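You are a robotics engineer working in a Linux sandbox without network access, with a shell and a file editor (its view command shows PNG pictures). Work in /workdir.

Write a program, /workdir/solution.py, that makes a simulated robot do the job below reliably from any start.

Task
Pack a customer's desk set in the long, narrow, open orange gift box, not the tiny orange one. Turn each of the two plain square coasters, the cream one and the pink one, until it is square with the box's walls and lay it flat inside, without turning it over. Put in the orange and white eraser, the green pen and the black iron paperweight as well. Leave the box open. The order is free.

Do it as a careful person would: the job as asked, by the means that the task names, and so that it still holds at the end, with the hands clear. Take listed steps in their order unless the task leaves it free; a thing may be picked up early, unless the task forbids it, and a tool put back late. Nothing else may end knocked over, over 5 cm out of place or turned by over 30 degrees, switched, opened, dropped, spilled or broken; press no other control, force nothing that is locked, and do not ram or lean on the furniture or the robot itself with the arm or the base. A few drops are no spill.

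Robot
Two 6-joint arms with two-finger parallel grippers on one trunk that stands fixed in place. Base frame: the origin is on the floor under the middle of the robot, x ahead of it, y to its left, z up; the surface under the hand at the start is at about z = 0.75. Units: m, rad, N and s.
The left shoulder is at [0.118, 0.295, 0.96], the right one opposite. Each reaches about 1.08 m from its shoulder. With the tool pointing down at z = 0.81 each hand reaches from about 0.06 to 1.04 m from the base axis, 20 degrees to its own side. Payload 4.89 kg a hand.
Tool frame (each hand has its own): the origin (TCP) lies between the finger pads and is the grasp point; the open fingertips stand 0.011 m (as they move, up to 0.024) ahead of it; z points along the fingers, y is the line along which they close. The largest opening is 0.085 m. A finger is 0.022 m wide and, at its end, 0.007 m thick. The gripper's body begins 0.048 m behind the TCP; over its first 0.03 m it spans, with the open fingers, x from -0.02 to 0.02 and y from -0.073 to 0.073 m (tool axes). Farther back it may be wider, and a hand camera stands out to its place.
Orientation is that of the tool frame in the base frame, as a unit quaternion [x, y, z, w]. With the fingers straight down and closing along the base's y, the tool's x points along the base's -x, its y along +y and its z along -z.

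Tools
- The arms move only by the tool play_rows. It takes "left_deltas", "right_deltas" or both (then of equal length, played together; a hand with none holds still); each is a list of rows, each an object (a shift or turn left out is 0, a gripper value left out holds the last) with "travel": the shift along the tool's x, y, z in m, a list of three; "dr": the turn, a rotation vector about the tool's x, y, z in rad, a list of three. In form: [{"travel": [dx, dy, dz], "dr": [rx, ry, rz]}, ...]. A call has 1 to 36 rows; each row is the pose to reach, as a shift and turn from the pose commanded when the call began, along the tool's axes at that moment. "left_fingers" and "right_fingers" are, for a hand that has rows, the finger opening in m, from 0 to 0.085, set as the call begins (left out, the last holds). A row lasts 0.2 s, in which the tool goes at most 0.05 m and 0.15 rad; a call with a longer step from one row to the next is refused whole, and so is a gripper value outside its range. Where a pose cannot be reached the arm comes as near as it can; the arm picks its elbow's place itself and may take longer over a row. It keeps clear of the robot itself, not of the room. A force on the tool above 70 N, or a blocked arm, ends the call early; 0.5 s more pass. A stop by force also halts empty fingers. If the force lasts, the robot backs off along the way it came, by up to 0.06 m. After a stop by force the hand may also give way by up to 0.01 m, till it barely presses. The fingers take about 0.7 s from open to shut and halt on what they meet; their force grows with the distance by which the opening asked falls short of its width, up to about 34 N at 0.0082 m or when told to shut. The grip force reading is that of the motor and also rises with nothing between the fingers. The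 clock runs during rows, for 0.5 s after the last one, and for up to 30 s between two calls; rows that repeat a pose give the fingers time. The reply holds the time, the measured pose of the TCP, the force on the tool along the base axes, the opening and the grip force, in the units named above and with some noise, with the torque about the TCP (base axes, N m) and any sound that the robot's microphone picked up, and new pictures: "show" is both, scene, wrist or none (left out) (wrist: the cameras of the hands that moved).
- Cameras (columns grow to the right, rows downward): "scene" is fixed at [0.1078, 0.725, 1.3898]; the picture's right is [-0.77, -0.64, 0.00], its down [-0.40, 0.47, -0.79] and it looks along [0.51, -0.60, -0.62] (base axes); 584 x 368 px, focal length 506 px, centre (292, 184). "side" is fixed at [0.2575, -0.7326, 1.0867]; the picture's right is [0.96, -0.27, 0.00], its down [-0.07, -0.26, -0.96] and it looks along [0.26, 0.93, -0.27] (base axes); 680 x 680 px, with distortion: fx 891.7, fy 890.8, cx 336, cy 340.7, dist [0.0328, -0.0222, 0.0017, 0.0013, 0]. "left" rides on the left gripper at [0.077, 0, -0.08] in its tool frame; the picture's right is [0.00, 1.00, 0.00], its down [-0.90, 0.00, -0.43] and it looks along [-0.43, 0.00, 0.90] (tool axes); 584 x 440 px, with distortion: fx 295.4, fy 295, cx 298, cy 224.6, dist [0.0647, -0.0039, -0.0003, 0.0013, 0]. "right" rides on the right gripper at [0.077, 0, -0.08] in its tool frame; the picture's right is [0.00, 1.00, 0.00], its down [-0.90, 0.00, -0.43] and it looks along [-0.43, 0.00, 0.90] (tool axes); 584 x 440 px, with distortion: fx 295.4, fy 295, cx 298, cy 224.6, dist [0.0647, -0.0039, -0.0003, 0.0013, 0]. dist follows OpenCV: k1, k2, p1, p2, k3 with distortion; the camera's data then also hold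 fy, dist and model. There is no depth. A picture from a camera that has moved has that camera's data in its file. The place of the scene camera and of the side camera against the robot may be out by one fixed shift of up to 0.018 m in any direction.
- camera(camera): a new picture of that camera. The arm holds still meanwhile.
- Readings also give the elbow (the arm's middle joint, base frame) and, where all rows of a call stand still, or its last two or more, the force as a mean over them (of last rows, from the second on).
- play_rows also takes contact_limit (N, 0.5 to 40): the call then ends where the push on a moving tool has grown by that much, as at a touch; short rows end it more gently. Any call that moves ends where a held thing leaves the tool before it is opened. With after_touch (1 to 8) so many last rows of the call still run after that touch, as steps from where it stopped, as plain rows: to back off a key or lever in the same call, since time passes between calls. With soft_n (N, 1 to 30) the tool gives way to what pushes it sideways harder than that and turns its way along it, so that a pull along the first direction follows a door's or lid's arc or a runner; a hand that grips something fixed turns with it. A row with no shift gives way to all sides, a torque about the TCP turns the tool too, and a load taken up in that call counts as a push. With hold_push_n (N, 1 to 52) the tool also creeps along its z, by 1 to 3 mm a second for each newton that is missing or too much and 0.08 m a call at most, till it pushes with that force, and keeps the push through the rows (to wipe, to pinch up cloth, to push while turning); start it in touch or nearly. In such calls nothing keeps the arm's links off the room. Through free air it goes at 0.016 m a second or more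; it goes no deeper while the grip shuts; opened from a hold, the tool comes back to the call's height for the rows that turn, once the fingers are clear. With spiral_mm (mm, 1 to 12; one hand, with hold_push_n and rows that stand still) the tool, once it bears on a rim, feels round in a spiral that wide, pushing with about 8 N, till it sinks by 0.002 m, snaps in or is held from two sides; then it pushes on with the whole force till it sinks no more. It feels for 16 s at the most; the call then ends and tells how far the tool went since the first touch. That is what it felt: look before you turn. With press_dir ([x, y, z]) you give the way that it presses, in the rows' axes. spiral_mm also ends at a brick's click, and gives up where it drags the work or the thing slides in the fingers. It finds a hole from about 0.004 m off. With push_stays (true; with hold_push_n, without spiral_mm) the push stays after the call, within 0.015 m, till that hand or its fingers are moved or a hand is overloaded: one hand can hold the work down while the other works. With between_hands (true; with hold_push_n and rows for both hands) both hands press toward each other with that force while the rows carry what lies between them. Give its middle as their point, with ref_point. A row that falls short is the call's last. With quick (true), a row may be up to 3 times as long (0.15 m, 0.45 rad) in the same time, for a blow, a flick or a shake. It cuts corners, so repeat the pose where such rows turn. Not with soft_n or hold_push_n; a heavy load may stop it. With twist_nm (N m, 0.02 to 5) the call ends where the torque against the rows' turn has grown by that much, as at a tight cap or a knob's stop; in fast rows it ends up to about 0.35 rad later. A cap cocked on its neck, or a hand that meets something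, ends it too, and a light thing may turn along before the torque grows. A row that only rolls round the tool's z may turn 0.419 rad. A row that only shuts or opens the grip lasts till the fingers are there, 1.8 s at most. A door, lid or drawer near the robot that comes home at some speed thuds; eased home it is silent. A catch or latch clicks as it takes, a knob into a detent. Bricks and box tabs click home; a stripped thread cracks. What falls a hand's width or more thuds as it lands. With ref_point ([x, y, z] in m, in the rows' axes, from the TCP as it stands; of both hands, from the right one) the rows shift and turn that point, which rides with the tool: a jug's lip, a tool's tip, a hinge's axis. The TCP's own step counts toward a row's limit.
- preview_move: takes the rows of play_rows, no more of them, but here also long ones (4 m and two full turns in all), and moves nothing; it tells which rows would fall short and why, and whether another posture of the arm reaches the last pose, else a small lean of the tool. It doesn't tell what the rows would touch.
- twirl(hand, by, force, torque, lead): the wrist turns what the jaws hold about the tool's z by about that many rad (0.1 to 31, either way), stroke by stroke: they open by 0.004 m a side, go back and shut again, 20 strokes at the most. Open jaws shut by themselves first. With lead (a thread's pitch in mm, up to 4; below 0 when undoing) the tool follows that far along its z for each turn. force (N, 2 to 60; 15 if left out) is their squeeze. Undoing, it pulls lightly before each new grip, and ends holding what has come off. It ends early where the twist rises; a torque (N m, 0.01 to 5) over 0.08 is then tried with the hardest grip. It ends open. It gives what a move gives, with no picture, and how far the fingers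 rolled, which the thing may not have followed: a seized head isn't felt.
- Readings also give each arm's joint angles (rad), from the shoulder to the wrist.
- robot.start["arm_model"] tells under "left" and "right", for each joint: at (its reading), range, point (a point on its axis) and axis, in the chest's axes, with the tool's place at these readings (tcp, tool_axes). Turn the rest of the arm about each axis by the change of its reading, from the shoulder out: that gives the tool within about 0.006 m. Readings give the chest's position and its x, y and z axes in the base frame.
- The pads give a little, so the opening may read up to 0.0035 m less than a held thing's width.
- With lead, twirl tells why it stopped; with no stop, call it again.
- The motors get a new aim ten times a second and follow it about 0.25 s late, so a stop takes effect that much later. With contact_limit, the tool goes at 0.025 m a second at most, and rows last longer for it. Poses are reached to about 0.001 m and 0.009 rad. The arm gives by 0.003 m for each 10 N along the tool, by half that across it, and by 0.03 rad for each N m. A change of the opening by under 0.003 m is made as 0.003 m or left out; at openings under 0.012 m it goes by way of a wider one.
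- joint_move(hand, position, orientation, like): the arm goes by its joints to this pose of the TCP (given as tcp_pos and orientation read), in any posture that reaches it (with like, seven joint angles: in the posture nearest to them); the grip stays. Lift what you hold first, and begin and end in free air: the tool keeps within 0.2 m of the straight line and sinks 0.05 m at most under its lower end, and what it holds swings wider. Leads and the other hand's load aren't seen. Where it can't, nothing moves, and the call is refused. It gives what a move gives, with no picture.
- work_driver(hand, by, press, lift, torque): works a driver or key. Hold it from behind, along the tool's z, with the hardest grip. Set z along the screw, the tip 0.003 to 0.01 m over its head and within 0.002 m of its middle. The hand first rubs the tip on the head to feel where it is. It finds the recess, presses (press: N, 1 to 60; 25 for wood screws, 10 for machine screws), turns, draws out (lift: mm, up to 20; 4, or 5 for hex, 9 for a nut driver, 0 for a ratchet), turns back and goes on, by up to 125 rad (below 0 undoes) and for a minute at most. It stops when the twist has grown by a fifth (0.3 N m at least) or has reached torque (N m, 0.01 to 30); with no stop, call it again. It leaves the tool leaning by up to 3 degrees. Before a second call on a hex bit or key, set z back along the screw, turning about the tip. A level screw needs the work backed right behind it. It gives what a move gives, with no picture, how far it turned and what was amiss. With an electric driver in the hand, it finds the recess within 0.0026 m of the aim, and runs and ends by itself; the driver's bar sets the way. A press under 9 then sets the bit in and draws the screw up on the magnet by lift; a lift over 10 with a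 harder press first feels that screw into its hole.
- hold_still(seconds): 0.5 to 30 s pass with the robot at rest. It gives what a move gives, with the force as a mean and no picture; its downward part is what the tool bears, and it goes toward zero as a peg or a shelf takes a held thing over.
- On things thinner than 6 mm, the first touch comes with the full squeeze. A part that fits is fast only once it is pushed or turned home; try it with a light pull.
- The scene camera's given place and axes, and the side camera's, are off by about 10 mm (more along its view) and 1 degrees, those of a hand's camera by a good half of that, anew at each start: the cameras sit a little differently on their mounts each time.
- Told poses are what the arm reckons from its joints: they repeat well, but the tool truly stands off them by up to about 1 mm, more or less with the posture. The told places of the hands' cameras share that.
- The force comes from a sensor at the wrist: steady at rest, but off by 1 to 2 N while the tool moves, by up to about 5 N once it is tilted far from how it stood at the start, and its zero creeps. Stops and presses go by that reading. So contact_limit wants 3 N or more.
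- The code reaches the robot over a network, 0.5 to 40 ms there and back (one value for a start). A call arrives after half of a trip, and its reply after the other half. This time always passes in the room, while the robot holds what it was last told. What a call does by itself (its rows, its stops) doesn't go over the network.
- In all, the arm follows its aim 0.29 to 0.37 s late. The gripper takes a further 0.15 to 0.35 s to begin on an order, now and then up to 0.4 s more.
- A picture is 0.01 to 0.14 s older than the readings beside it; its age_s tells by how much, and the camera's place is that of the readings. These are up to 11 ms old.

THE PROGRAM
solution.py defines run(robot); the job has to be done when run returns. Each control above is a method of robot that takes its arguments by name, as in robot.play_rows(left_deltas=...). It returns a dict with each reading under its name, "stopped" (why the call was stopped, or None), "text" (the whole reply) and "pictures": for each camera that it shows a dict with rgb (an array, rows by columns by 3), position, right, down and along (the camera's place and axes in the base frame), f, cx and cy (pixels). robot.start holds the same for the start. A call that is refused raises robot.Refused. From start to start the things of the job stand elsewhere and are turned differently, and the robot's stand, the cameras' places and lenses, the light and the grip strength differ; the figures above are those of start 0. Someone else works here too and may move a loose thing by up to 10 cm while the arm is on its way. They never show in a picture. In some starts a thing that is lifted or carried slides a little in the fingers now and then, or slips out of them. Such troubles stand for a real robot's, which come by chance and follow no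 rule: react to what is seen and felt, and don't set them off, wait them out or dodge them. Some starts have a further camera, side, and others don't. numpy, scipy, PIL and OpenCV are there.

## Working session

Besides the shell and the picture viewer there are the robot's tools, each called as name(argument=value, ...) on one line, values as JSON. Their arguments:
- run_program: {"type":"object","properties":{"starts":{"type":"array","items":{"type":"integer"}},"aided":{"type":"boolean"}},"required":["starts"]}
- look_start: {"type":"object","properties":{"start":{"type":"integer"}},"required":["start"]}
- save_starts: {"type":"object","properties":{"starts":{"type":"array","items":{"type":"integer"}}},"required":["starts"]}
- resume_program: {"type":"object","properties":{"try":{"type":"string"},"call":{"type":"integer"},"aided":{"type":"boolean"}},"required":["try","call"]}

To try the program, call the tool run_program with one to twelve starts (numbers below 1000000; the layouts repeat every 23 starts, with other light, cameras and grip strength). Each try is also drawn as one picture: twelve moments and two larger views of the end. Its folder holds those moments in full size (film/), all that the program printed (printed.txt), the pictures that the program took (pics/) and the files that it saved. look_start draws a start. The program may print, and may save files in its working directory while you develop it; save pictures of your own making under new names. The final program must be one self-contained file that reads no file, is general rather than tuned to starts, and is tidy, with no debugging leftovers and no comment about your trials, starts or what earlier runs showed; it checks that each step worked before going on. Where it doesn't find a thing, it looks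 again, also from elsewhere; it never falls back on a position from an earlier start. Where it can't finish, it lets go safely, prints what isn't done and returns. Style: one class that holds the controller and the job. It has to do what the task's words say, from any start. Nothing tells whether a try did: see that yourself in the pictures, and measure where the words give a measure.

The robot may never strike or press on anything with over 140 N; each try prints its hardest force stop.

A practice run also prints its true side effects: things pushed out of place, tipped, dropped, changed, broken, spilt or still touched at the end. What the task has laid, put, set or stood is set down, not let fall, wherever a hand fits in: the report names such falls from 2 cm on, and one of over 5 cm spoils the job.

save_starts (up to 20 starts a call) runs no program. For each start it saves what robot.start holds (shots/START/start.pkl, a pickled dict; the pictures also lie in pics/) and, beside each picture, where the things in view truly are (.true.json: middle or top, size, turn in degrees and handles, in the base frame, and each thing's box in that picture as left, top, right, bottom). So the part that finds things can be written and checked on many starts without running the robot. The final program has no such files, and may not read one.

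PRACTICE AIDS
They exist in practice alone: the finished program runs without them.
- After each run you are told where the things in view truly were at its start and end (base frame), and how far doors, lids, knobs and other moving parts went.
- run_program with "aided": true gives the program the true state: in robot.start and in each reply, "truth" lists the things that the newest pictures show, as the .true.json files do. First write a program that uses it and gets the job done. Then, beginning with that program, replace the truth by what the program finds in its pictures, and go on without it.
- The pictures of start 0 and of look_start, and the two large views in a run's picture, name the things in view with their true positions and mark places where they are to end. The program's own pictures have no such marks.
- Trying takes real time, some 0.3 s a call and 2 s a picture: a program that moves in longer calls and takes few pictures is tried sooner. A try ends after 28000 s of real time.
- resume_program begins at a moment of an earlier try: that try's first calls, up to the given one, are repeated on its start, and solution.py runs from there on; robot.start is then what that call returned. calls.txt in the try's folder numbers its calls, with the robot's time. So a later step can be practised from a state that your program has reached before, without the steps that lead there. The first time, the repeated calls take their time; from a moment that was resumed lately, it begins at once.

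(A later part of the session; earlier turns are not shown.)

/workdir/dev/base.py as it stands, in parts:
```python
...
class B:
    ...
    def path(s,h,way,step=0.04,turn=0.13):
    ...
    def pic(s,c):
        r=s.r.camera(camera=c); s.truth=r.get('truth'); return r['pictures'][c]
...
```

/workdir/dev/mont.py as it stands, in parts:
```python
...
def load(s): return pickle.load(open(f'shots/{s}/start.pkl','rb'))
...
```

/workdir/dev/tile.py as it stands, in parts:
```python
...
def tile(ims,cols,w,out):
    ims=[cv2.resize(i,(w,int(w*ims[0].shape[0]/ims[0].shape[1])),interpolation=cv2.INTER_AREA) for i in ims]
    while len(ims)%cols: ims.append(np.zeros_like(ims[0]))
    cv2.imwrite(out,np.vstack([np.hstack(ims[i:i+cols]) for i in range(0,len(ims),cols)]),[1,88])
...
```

View /workdir/dev/v.jpg

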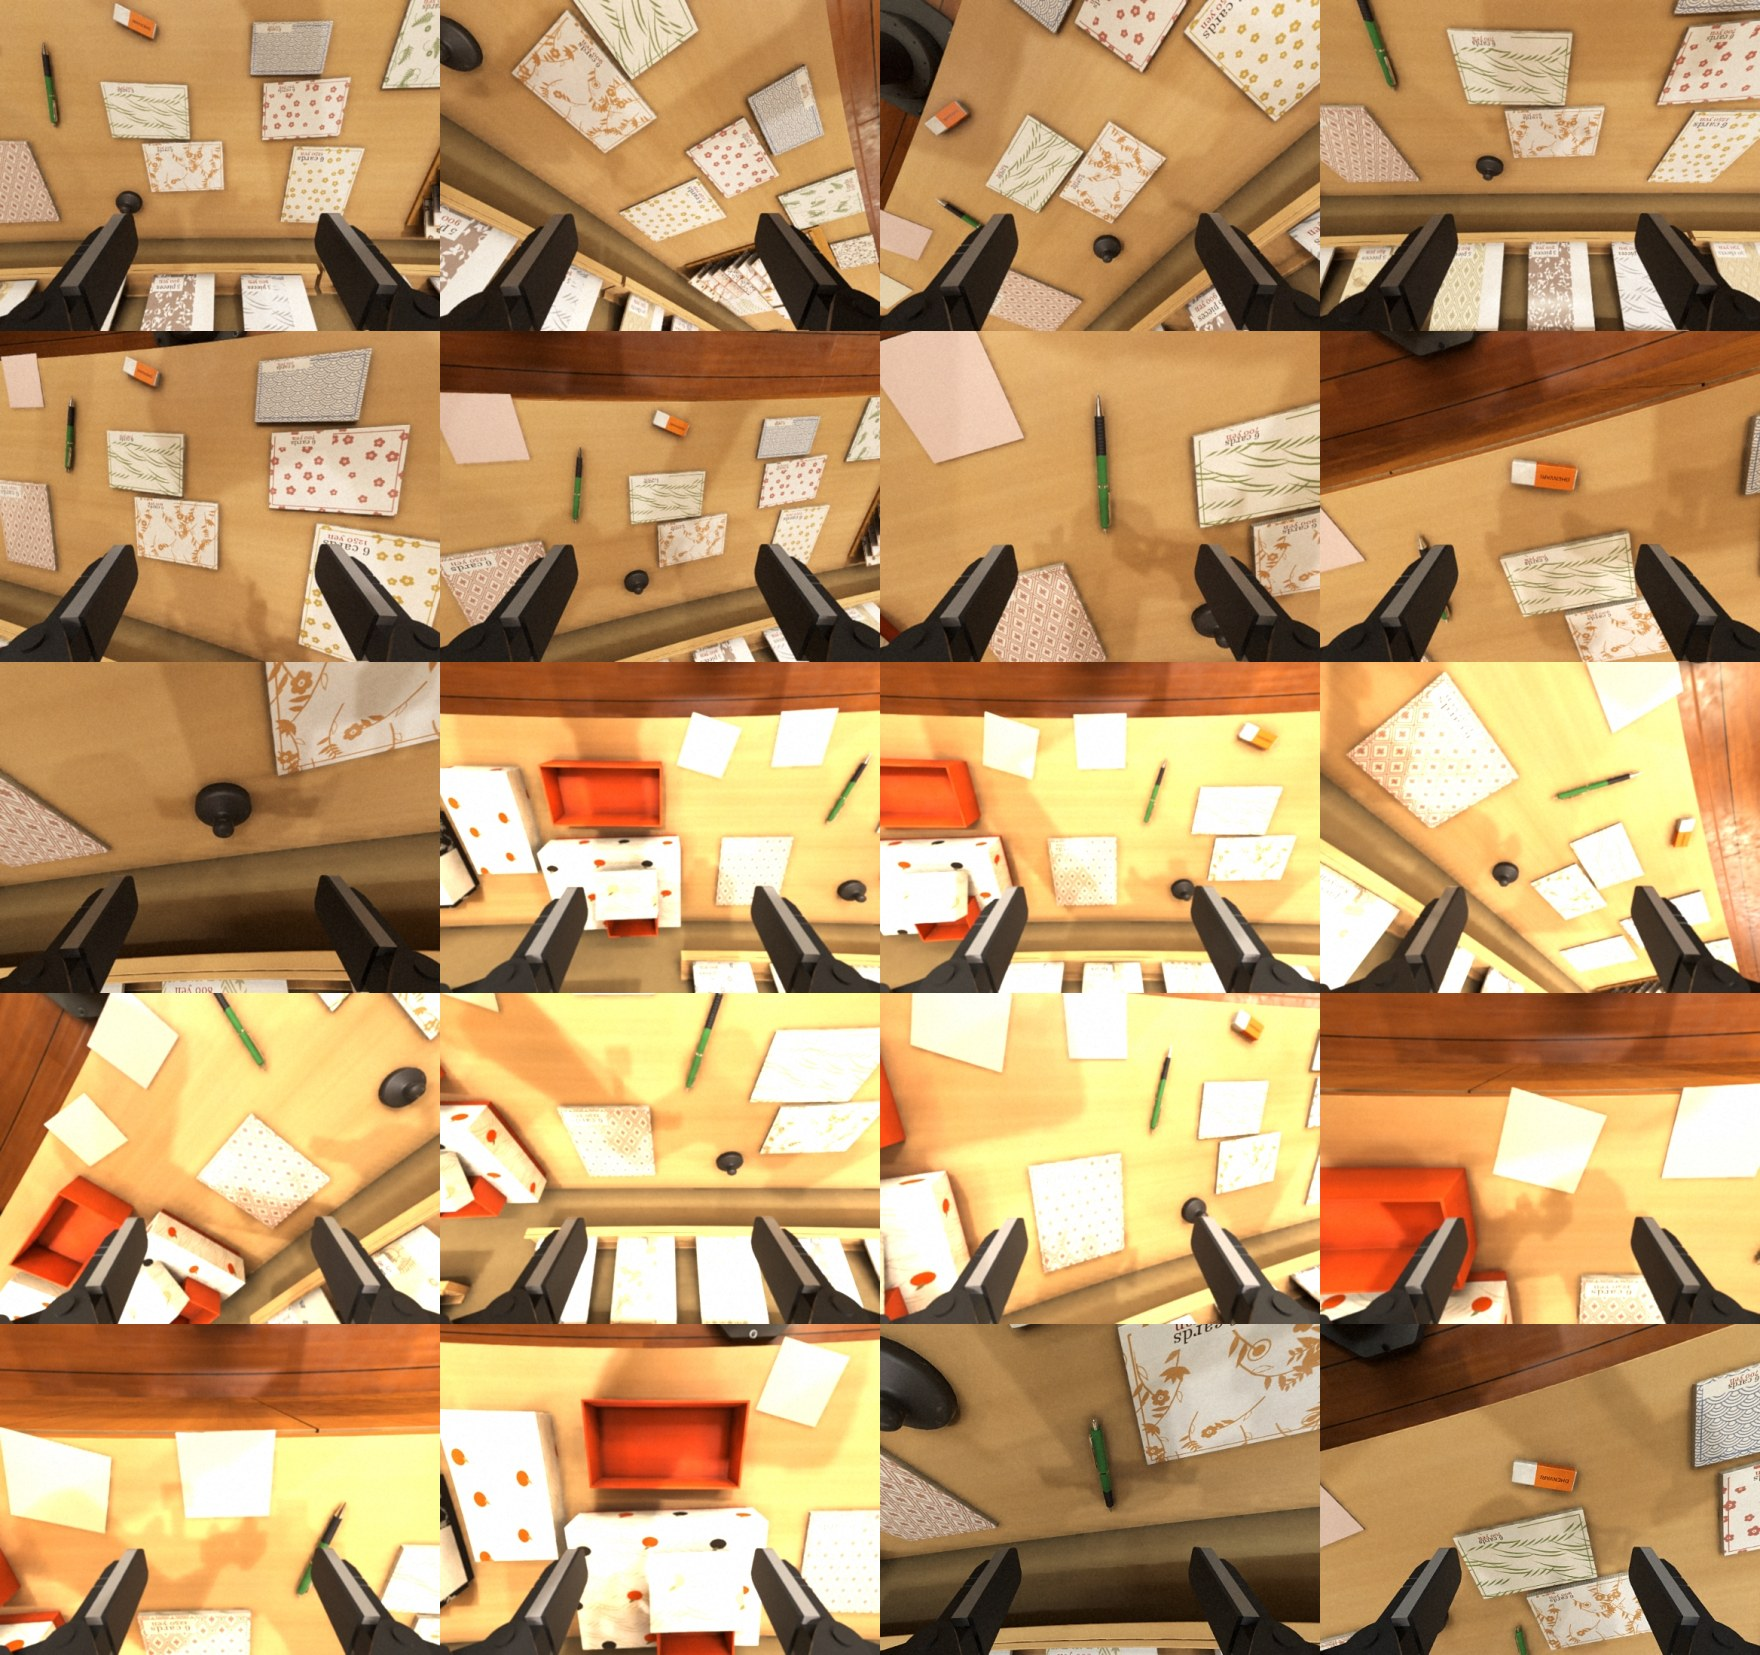

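View /workdir/dev/v2.jpg

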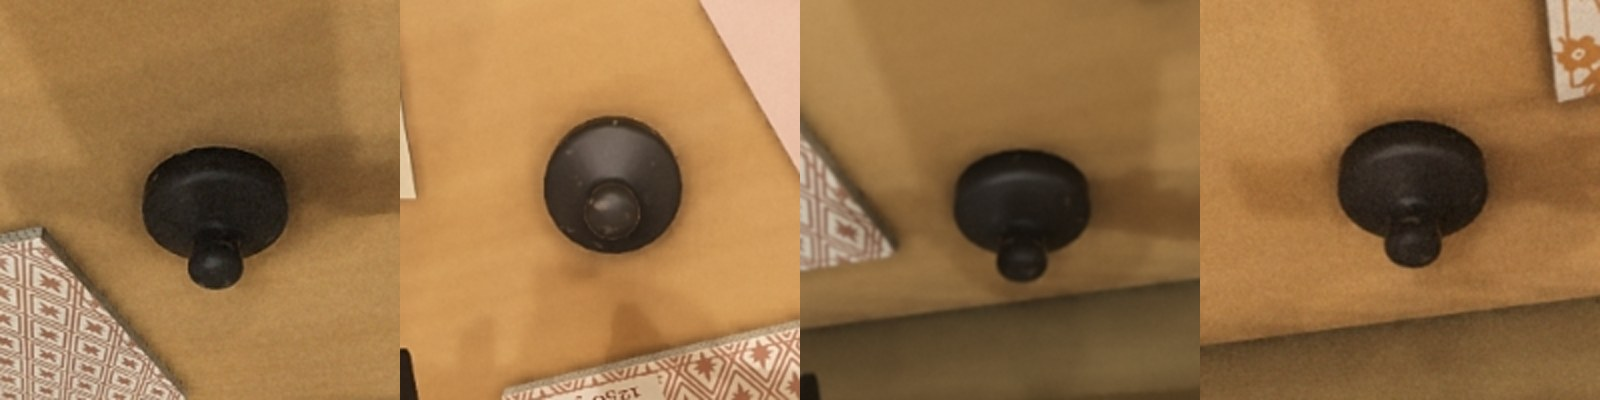

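```bash
cd /workdir; cat > dev/cal1.py <<'E'
import numpy as np, cv2, pickle, sys, time, itertools
from scipy.spatial.transform import Rotation as Rot
from scipy.optimize import least_squares
np.set_printoptions(precision=4, suppress=True, linewidth=160)
class View:
    def __init__(s,pic,mount=np.zeros(6)):
        s.rgb=pic['rgb']; s.K=np.array([[pic['f'],0,pic['cx']],[0,pic.get('fy',pic['f']),pic['cy']],[0,0,1]]); s.dist=np.array(pic.get('dist',np.zeros(5)),float)
        s.R0=Rot.from_matrix(np.column_stack([pic['right'],pic['down'],pic['along']])).as_matrix(); s.p0=np.array(pic['position']); s.set(mount)
    def set(s,m): s.p=s.p0+s.R0@m[:3]; s.R=s.R0@Rot.from_rotvec(m[3:]).as_matrix()
    def project(s,P):
        c=(P-s.p)@s.R; z=np.maximum(c[...,2],1e-3); x,y=c[...,0]/z,c[...,1]/z; r=x*x+y*y
        k1,k2,p1,p2,k3=s.dist; rr=np.minimum(r,3); g=1+rr*(k1+rr*(k2+rr*k3))
        return np.stack([s.K[0,0]*(x*g+2*p1*x*y+p2*(rr+2*x*x))+s.K[0,2],s.K[1,1]*(y*g+p1*(rr+2*y*y)+2*p2*x*y)+s.K[1,2]],-1)
    def bearings(s,px):
        n=cv2.undistortPointsIter(np.asarray(px,float).reshape(-1,1,2),s.K,s.dist,None,None,(3,20,1e-7)).reshape(-1,2); n=np.column_stack([n,np.ones(len(n))]); return n/np.linalg.norm(n,axis=1,keepdims=True)
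    def flat(s,x0,x1,y0,y1,z,res):
        X,Y=np.meshgrid(np.arange(x0,x1,res),np.arange(y0,y1,res)); P=np.dstack([X,Y,np.full_like(X,z)])
        px=s.project(P).astype(np.float32); h,w=s.rgb.shape[:2]
        ok=(px[...,0]>1)&(px[...,0]<w-2)&(px[...,1]>1)&(px[...,1]<h-2)
        return cv2.remap(s.rgb,px,None,cv2.INTER_CUBIC,borderMode=cv2.BORDER_REPLICATE),ok,P
def calibrate(views,y0,y1,verbose=True):
    sift=cv2.SIFT_create(contrastThreshold=0.02,enable_precise_upscale=True); m=np.zeros(6)
    for it,gate in enumerate((0.04,0.012)):
        F=[]
        for v in views:
            v.set(m); im,ok,P=v.flat(0.38,0.92,y0,y1,0.755,0.001)
            g=(im[...,1:].mean(2)).astype(np.uint8)
            kp=sift.detect(g,cv2.erode(ok.astype(np.uint8),np.ones((15,15))))
            kp=list({k.pt:k for k in kp if k.size<25}.values())
            for k in kp: k.angle=0
            kp,d=sift.compute(g,kp); xy=np.array([k.pt for k in kp])*0.001+[0.38,y0]
            F.append((xy,d,v.bearings(v.project(np.column_stack([xy,np.full(len(xy),0.755)])))))
        M=[]
        for i,j in itertools.combinations(range(len(views)),2):
            a,b=F[i],F[j]; D=np.sqrt(np.maximum(0,(a[1]**2).sum(1)[:,None]+(b[1]**2).sum(1)-2*a[1]@b[1].T))
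            D[np.linalg.norm(a[0][:,None]-b[0],axis=2)>gate]=600
            o=np.argsort(D,1); r=np.arange(len(D)); good=(D[r,o[:,0]]<0.7*D[r,o[:,1]])&(D[r,o[:,0]]<250)&(D.argmin(0)[o[:,0]]==r)
            M.append((i,j,a[2][good],b[2][o[good,0]]))
        def res(m,full=False):
            for v in views: v.set(m)
            out=[];zs=[]
            for i,j,a,b in M:
                A=a@views[i].R.T;Bv=b@views[j].R.T
                pa=views[i].p+A*((0.757-views[i].p[2])/A[:,2:]); pb=views[j].p+Bv*((0.757-views[j].p[2])/Bv[:,2:])
                d=(pa-pb)[:,:2]; e=A[:,:2]/A[:,2:]-Bv[:,:2]/Bv[:,2:]; n=np.linalg.norm(e,axis=1)+1e-6
                out.append((d[:,0]*e[:,1]-d[:,1]*e[:,0])/n); zs.append(np.column_stack([0.757-(d*e).sum(1)/n**2,n]))
            out=np.concatenate(out)
            if full: return out,np.concatenate(zs)
            return np.concatenate([out/0.0005,m[:3]/0.01,m[3:]/0.02])
        for fs in (6,1):
            m=least_squares(res,m,loss='cauchy',f_scale=fs,x_scale=[.01]*3+[.02]*3).x
        e,z=res(m,True); g=(abs(e)<0.001)&(z[:,1]>0.2)&(abs(z[:,0]-0.757)<0.01)
        if verbose: print(it,'n',len(e),'inl',(abs(e)<0.001).sum(),'med %.2f'%(np.median(abs(e))*1000),'t',m[:3]*1000,'r',np.degrees(m[3:]),'z',np.percentile(z[g,0],[25,50,75]))
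    return m
if __name__=='__main__':
  for s in (0,12,13,14):
    D,T=pickle.load(open(f'runs/005_start{s}/data.pkl','rb'))
    for h,y in (('left',(0.05,0.75)),('right',(-0.4,0.4))):
        t=time.time(); V=[View(d['pic']) for d in D if d['h']==h and d['tag']=='cal']; print(s,h); m=calibrate(V,*y); print('  %.1fs'%(time.time()-t))
E
python3 dev/cal1.py
```

```text
0 left
0 n 4930 inl 4106 med 0.31 t [-0.0696 -3.17    2.2289] r [0.3558 0.0366 0.4292] z [0.7575 0.758  0.7586]
1 n 6831 inl 5964 med 0.32 t [-0.174  -3.1297  2.3795] r [0.3566 0.0478 0.4198] z [0.7575 0.758  0.7585]
  5.3s
0 right
0 n 2505 inl 1879 med 0.35 t [-0.8967  2.9505  5.43  ] r [-0.6811 -0.1159 -0.3533] z [0.7565 0.757  0.7576]
1 n 5483 inl 5068 med 0.27 t [-0.8764  3.025   5.2795] r [-0.6873 -0.1218 -0.3503] z [0.7566 0.7572 0.7577]
  4.9s
12 left
0 n 5799 inl 5231 med 0.27 t [  2.0679   1.5094 -14.8649] r [-0.2447 -0.3563  0.0892] z [0.7568 0.7573 0.7577]
1 n 6504 inl 5951 med 0.27 t [  2.0615   1.4683 -14.8027] r [-0.2493 -0.3552  0.087 ] z [0.7568 0.7573 0.7577]
  3.9s
12 right
0 n 1972 inl 1635 med 0.30 t [-4.5696  4.7818  0.2178] r [-0.3914 -0.6237  0.3876] z [0.7567 0.7572 0.7578]
1 n 3630 inl 3379 med 0.24 t [-4.466   4.8754  0.1191] r [-0.3794 -0.6368  0.383 ] z [0.7567 0.7572 0.7577]
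  2.5s
13 left
0 n 4236 inl 3726 med 0.32 t [ -0.4887  -3.2632 -10.6773] r [-0.0756 -0.2526 -0.3799] z [0.7566 0.7571 0.7577]
1 n 4616 inl 4169 med 0.32 t [ -0.5943  -3.2034 -10.4225] r [-0.0685 -0.2353 -0.3982] z [0.7565 0.7571 0.7577]
  2.4s
13 right
0 n 3095 inl 2343 med 0.39 t [ 1.9145 -1.0263  5.4458] r [-0.6704 -0.1035  0.2022] z [0.7565 0.7571 0.7577]
1 n 6065 inl 5456 med 0.28 t [ 1.9098 -0.9217  5.5266] r [-0.6547 -0.108   0.2104] z [0.7567 0.7571 0.7576]
  5.3s
14 left
0 n 6498 inl 5698 med 0.26 t [-1.5891  1.999   8.7964] r [-0.2036  0.61    0.1295] z [0.7565 0.757  0.7575]
1 n 6987 inl 6259 med 0.26 t [-1.5952  1.9798  8.7906] r [-0.2067  0.6081  0.1362] z [0.7565 0.757  0.7575]
  4.4s
14 right
0 n 1029 inl 662 med 0.57 t [-1.6326 -4.697  -0.7005] r [-0.3634 -0.0161  0.352 ] z [0.7556 0.7567 0.7575]
1 n 1321 inl 1026 med 0.37 t [-1.6731 -5.0211 -0.285 ] r [-0.4035 -0.0012  0.3233] z [0.7562 0.7569 0.7575]
  2.1s
```

save_starts(starts=[40,41,42,43,44,45,46,47,48,49,50,51,52,53,54,55,56,57,58,59])

```text
shots/40: start.pkl, pics/000_scene.true.json, pics/000_right.true.json, pics/000_left.true.json, pics/000_side.true.json
shots/41: start.pkl, pics/000_scene.true.json, pics/000_right.true.json, pics/000_left.true.json, pics/000_side.true.json
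shots/42: start.pkl, pics/000_scene.true.json, pics/000_right.true.json, pics/000_left.true.json, pics/000_side.true.json
shots/43: start.pkl, pics/000_scene.true.json, pics/000_right.true.json, pics/000_left.true.json, pics/000_side.true.json
shots/44: start.pkl, pics/000_scene.true.json, pics/000_right.true.json, pics/000_left.true.json, pics/000_side.true.json
shots/45: start.pkl, pics/000_scene.true.json, pics/000_right.true.json, pics/000_left.true.json, pics/000_side.true.json
shots/46: start.pkl, pics/000_scene.true.json, pics/000_right.true.json, pics/000_left.true.json, pics/000_side.true.json
shots/47: start.pkl, pics/000_scene.true.json, pics/000_right.true.json, pics/000_left.true.json, pics/000_side.true.json
shots/48: start.pkl, pics/000_scene.true.json, pics/000_right.true.json, pics/000_left.true.json, pics/000_side.true.json
shots/49: start.pkl, pics/000_scene.true.json, pics/000_right.true.json, pics/000_left.true.json, pics/000_side.true.json
shots/50: start.pkl, pics/000_scene.true.json, pics/000_right.true.json, pics/000_left.true.json, pics/000_side.true.json
shots/51: start.pkl, pics/000_scene.true.json, pics/000_right.true.json, pics/000_left.true.json, pics/000_side.true.json
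shots/52: start.pkl, pics/000_scene.true.json, pics/000_right.true.json, pics/000_left.true.json, pics/000_side.true.json
shots/53: start.pkl, pics/000_scene.true.json, pics/000_right.true.json, pics/000_left.true.json, pics/000_side.true.json
shots/54: start.pkl, pics/000_scene.true.json, pics/000_right.true.json, pics/000_left.true.json, pics/000_side.true.json
shots/55: start.pkl, pics/000_scene.true.json, pics/000_right.true.json, pics/000_left.true.json, pics/000_side.true.json
shots/56: start.pkl, pics/000_scene.true.json, pics/000_right.true.json, pics/000_left.true.json, pics/000_side.true.json
shots/57: start.pkl, pics/000_scene.true.json, pics/000_right.true.json, pics/000_left.true.json, pics/000_side.true.json
shots/58: start.pkl, pics/000_scene.true.json, pics/000_right.true.json, pics/000_left.true.json, pics/000_side.true.json
shots/59: start.pkl, pics/000_scene.true.json, pics/000_right.true.json, pics/000_left.true.json, pics/000_side.true.json
```

save_starts(starts=[60,61,62,63,64,65,66,67,68,69,70,71,72,73,74,75,76,77,78,79])

```text
shots/60: start.pkl, pics/000_scene.true.json, pics/000_right.true.json, pics/000_left.true.json, pics/000_side.true.json
shots/61: start.pkl, pics/000_scene.true.json, pics/000_right.true.json, pics/000_left.true.json, pics/000_side.true.json
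shots/62: start.pkl, pics/000_scene.true.json, pics/000_right.true.json, pics/000_left.true.json, pics/000_side.true.json
shots/63: start.pkl, pics/000_scene.true.json, pics/000_right.true.json, pics/000_left.true.json, pics/000_side.true.json
shots/64: start.pkl, pics/000_scene.true.json, pics/000_right.true.json, pics/000_left.true.json, pics/000_side.true.json
shots/65: start.pkl, pics/000_scene.true.json, pics/000_right.true.json, pics/000_left.true.json, pics/000_side.true.json
shots/66: start.pkl, pics/000_scene.true.json, pics/000_right.true.json, pics/000_left.true.json, pics/000_side.true.json
shots/67: start.pkl, pics/000_scene.true.json, pics/000_right.true.json, pics/000_left.true.json, pics/000_side.true.json
shots/68: start.pkl, pics/000_scene.true.json, pics/000_right.true.json, pics/000_left.true.json, pics/000_side.true.json
shots/69: start.pkl, pics/000_scene.true.json, pics/000_right.true.json, pics/000_left.true.json, pics/000_side.true.json
shots/70: start.pkl, pics/000_scene.true.json, pics/000_right.true.json, pics/000_left.true.json, pics/000_side.true.json
shots/71: start.pkl, pics/000_scene.true.json, pics/000_right.true.json, pics/000_left.true.json, pics/000_side.true.json
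shots/72: start.pkl, pics/000_scene.true.json, pics/000_right.true.json, pics/000_left.true.json, pics/000_side.true.json
shots/73: start.pkl, pics/000_scene.true.json, pics/000_right.true.json, pics/000_left.true.json, pics/000_side.true.json
shots/74: start.pkl, pics/000_scene.true.json, pics/000_right.true.json, pics/000_left.true.json, pics/000_side.true.json
shots/75: start.pkl, pics/000_scene.true.json, pics/000_right.true.json, pics/000_left.true.json, pics/000_side.true.json
shots/76: start.pkl, pics/000_scene.true.json, pics/000_right.true.json, pics/000_left.true.json, pics/000_side.true.json
shots/77: start.pkl, pics/000_scene.true.json, pics/000_right.true.json, pics/000_left.true.json, pics/000_side.true.json
shots/78: start.pkl, pics/000_scene.true.json, pics/000_right.true.json, pics/000_left.true.json, pics/000_side.true.json
shots/79: start.pkl, pics/000_scene.true.json, pics/000_right.true.json, pics/000_left.true.json, pics/000_side.true.json
```

```bash
cd /workdir; cat > dev/col.py <<'E'
import sys; sys.path.insert(0,'dev')
from cal1 import *; from tile import tile
import json,glob
L=[]
for s in range(80):
    st=pickle.load(open(f'shots/{s}/start.pkl','rb'))
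    for h in('left','right'):
        v=View(st['pictures'][h]); im,ok,P=v.flat(0.52,0.85,-0.1,0.35,0.75,0.004)
        t=np.median(im[ok],0); g=cv2.cvtColor(v.rgb,cv2.COLOR_RGB2GRAY).astype(float)
        nz=np.median(abs(g-cv2.GaussianBlur(g,(0,0),1))); sharp=np.percentile(abs(cv2.Laplacian(cv2.GaussianBlur(g,(0,0),.7),cv2.CV_64F)),99)/g.mean()
        L.append((s,h,t,nz,sharp,v.rgb,'side' in st['pictures']))
print('no side',[l[0] for l in L if not l[6]])
sel=[]
for name,key in [('bright',lambda l:-l[2].sum()),('dark',lambda l:l[2].sum()),('blue',lambda l:-l[2][2]/l[2][0]),('red',lambda l:l[2][1]/l[2][0]),('noise',lambda l:-l[3]/l[2].mean()),('blur',lambda l:l[4])]:
    o=sorted(L,key=key)[:5]; print(name,[(l[0],l[1][0],l[2].astype(int).tolist()) for l in o]); sel+=o[:2]
tile([l[5][...,::-1] for l in sel],4,400,'dev/v.jpg')
E
python3 dev/col.py
```

```text
no side []
bright [(14, 'r', [255, 252, 218]), (34, 'r', [254, 221, 144]), (75, 'l', [254, 217, 134]), (46, 'r', [252, 209, 140]), (73, 'r', [251, 203, 128])]
dark [(8, 'l', [157, 120, 72]), (53, 'l', [164, 117, 69]), (11, 'l', [161, 119, 71]), (28, 'l', [166, 121, 72]), (76, 'r', [170, 121, 68])]
blue [(14, 'r', [255, 252, 218]), (34, 'r', [254, 221, 144]), (46, 'r', [252, 209, 140]), (28, 'r', [207, 155, 113]), (56, 'r', [233, 195, 126])]
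red [(8, 'r', [230, 157, 87]), (5, 'r', [203, 139, 78]), (68, 'r', [210, 147, 84]), (40, 'l', [189, 133, 75]), (3, 'l', [175, 124, 72])]
noise [(70, 'l', [176, 128, 75]), (39, 'l', [169, 128, 77]), (32, 'l', [175, 132, 76]), (2, 'l', [181, 132, 80]), (0, 'l', [184, 140, 84])]
blur [(74, 'l', [236, 175, 100]), (10, 'l', [246, 189, 118]), (12, 'r', [186, 140, 83]), (34, 'r', [254, 221, 144]), (65, 'l', [169, 121, 70])]
```

View /workdir/dev/v.jpg

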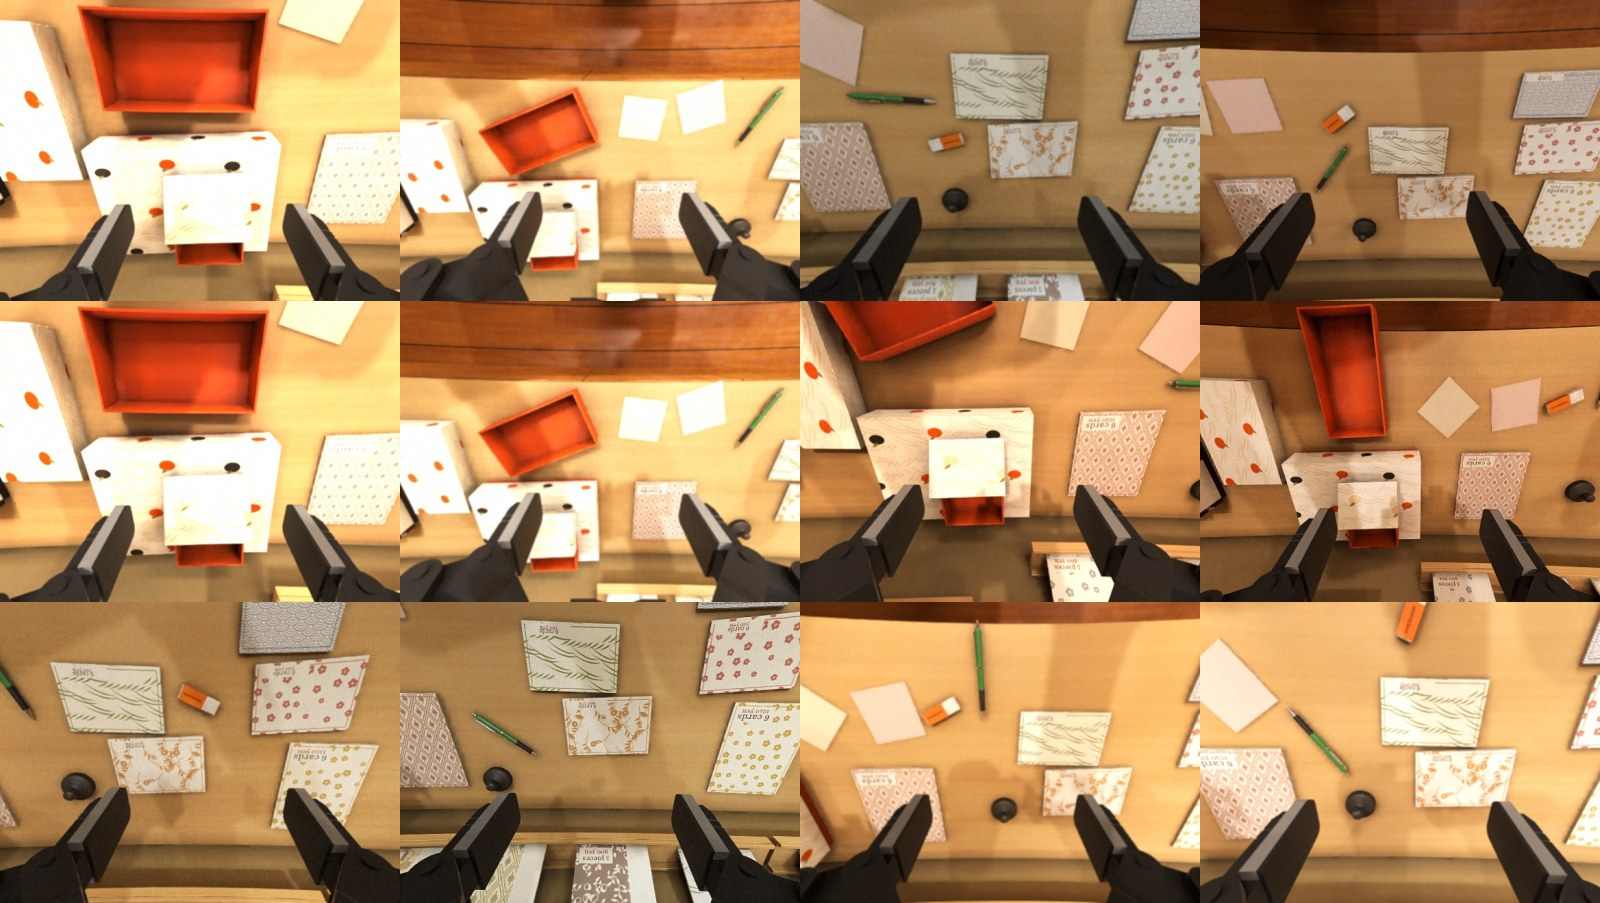

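```bash
cd /workdir; cat > dev/shelf.py <<'E'
import sys; sys.path.insert(0,'dev')
from cal1 import *; from tile import tile
out=[]
MO={}
for s in (0,12,13,14):
    D,T=pickle.load(open(f'runs/005_start{s}/data.pkl','rb'))
    for h,y in (('left',(0.05,0.75)),('right',(-0.4,0.4))):
        MO[s,h]=calibrate([View(d['pic']) for d in D if d['h']==h and d['tag']=='cal'],*y,verbose=False)
pickle.dump(MO,open('dev/mo.pkl','wb'))
acc=0
xs=np.arange(0.86,0.98,0.0002); zs=np.arange(0.92,0.74,-0.0002); X,Zz=np.meshgrid(xs,zs)
for s,dy,dx in ((0,0,0),(13,-.05,0),(14,-.15,0),(12,-.1,-.05)):
    D,T=pickle.load(open(f'runs/005_start{s}/data.pkl','rb'))
    for d in D:
        if d['h']!='left': continue
        v=View(d['pic'],MO[s,'left']); g=np.log(v.rgb.mean(2).astype(np.float32)+10)
        ang=np.arange(-0.2,1.5,0.001); prof=[]
        for y in np.arange(0.25,0.5,0.01)+dy:
            t=(0.91+dx-v.p[0])/np.maximum(np.sin(ang),.2)
            P=np.column_stack([v.p[0]+t*np.sin(ang),np.full_like(ang,y),v.p[2]-t*np.cos(ang)]); px=v.project(P).astype(np.float32)
            q=cv2.remap(g,px[None],None,cv2.INTER_LINEAR,borderValue=np.nan)[0]; q[q<np.log(45)]=np.nan; prof.append(np.gradient(q))
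        import warnings; warnings.simplefilter('ignore')
        pr=np.nan_to_num(abs(np.nanmedian(prof,0))); pr=np.minimum(pr,0.04)**2
        acc=acc+np.interp(np.arctan2(X+dx-v.p[0],v.p[2]-Zz),ang,pr)
im=cv2.applyColorMap((acc/acc.max()*255).astype(np.uint8),cv2.COLORMAP_INFERNO)
for x in np.arange(0.86,0.98,0.02): cv2.putText(im,'%.2f'%x,(int((x-.86)/.0002),15),0,.5,(0,255,0)); cv2.line(im,(int((x-.86)/.0002),0),(int((x-.86)/.0002),900),(0,90,0))
for z in np.arange(0.76,0.92,0.02): cv2.putText(im,'%.2f'%z,(0,int((.92-z)/.0002)),0,.5,(0,255,0)); cv2.line(im,(0,int((.92-z)/.0002)),(600,int((.92-z)/.0002)),(0,90,0))
sd=cv2.imread('shots/0/pics/000_side.png')[100:400,440:680]
cv2.imwrite('dev/v.jpg',np.hstack([im[:900],cv2.resize(sd,(720,900),interpolation=cv2.INTER_CUBIC)]))
E
python3 dev/shelf.py
```

```text
(no output)
```

View /workdir/dev/v.jpg

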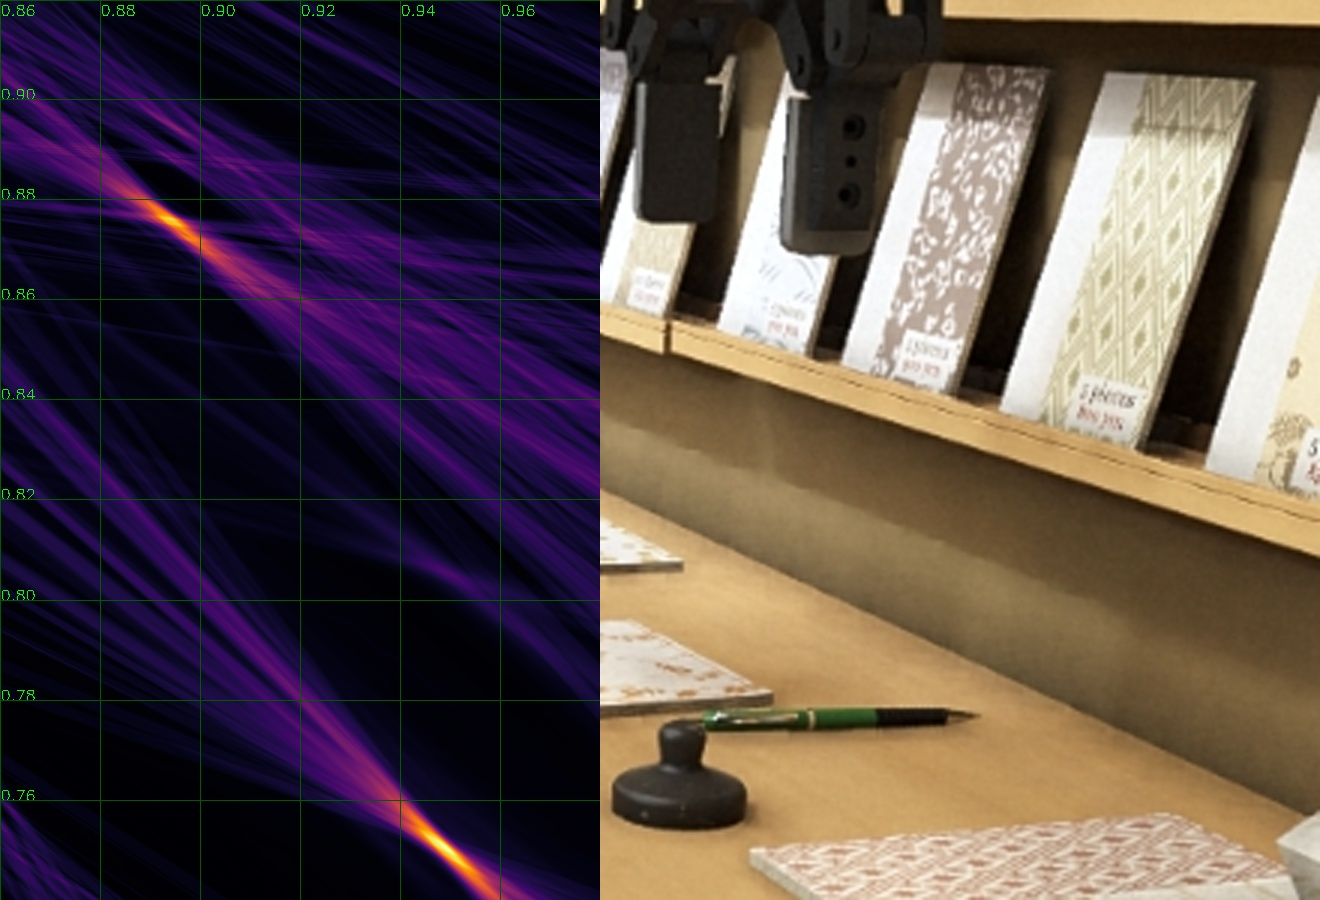

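```bash
cd /workdir; cat > dev/close.py <<'E'
import sys; sys.path.insert(0,'dev')
from cal1 import *; from tile import tile
MO=pickle.load(open('dev/mo.pkl','rb')); rows=[]
for s in (0,12,13,14):
    D,T=pickle.load(open(f'runs/005_start{s}/data.pkl','rb')); r=[]
    for n,L,z in (('pen',.08,.755),('eraser',.045,.762)):
        d=[d for d in D if d['tag']==n][0]; v=View(d['pic'],MO[s,'left']); t=T[n]; a=np.radians(t['yaw'])
        U,V=np.meshgrid(np.arange(-L,L,.00025),np.arange(-.02,.02,.00025))
        P=np.dstack([t['centre'][0]+U*np.cos(a)-V*np.sin(a),t['centre'][1]+U*np.sin(a)+V*np.cos(a),U*0+z])
        im=cv2.remap(v.rgb,v.project(P).astype(np.float32),None,cv2.INTER_CUBIC)
        if n=='pen': print(s,n,[im[80,int((u+L)/.00025)].tolist() for u in(-.04,-.02,0,.03)])
        else: print(s,n,[im[60,int((u+L)/.00025)].tolist() for u in(-.04,-.02,.02)])
        for u in np.arange(-.07,.08,.01): cv2.line(im,(int((u+L)/.00025),0),(int((u+L)/.00025),20 if abs(u)>1e-6 else 40),(0,0,255))
        r.append(im)
    rows.append(np.hstack(r))
cv2.imwrite('dev/v.jpg',np.vstack(rows)[...,::-1])
E
python3 dev/close.py
```

```text
0 pen [[46, 81, 37], [43, 80, 37], [43, 76, 36], [26, 23, 19]]
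0 eraser [[169, 126, 72], [209, 97, 23], [226, 215, 201]]
12 pen [[255, 245, 229], [229, 212, 186], [95, 131, 77], [48, 42, 36]]
12 eraser [[198, 146, 86], [213, 94, 20], [213, 191, 167]]
13 pen [[52, 102, 48], [52, 103, 47], [58, 107, 50], [37, 34, 29]]
13 eraser [[78, 55, 31], [133, 54, 13], [160, 150, 130]]
14 pen [[60, 96, 42], [67, 117, 49], [70, 118, 52], [49, 44, 37]]
14 eraser [[210, 155, 93], [227, 102, 20], [248, 231, 211]]
```

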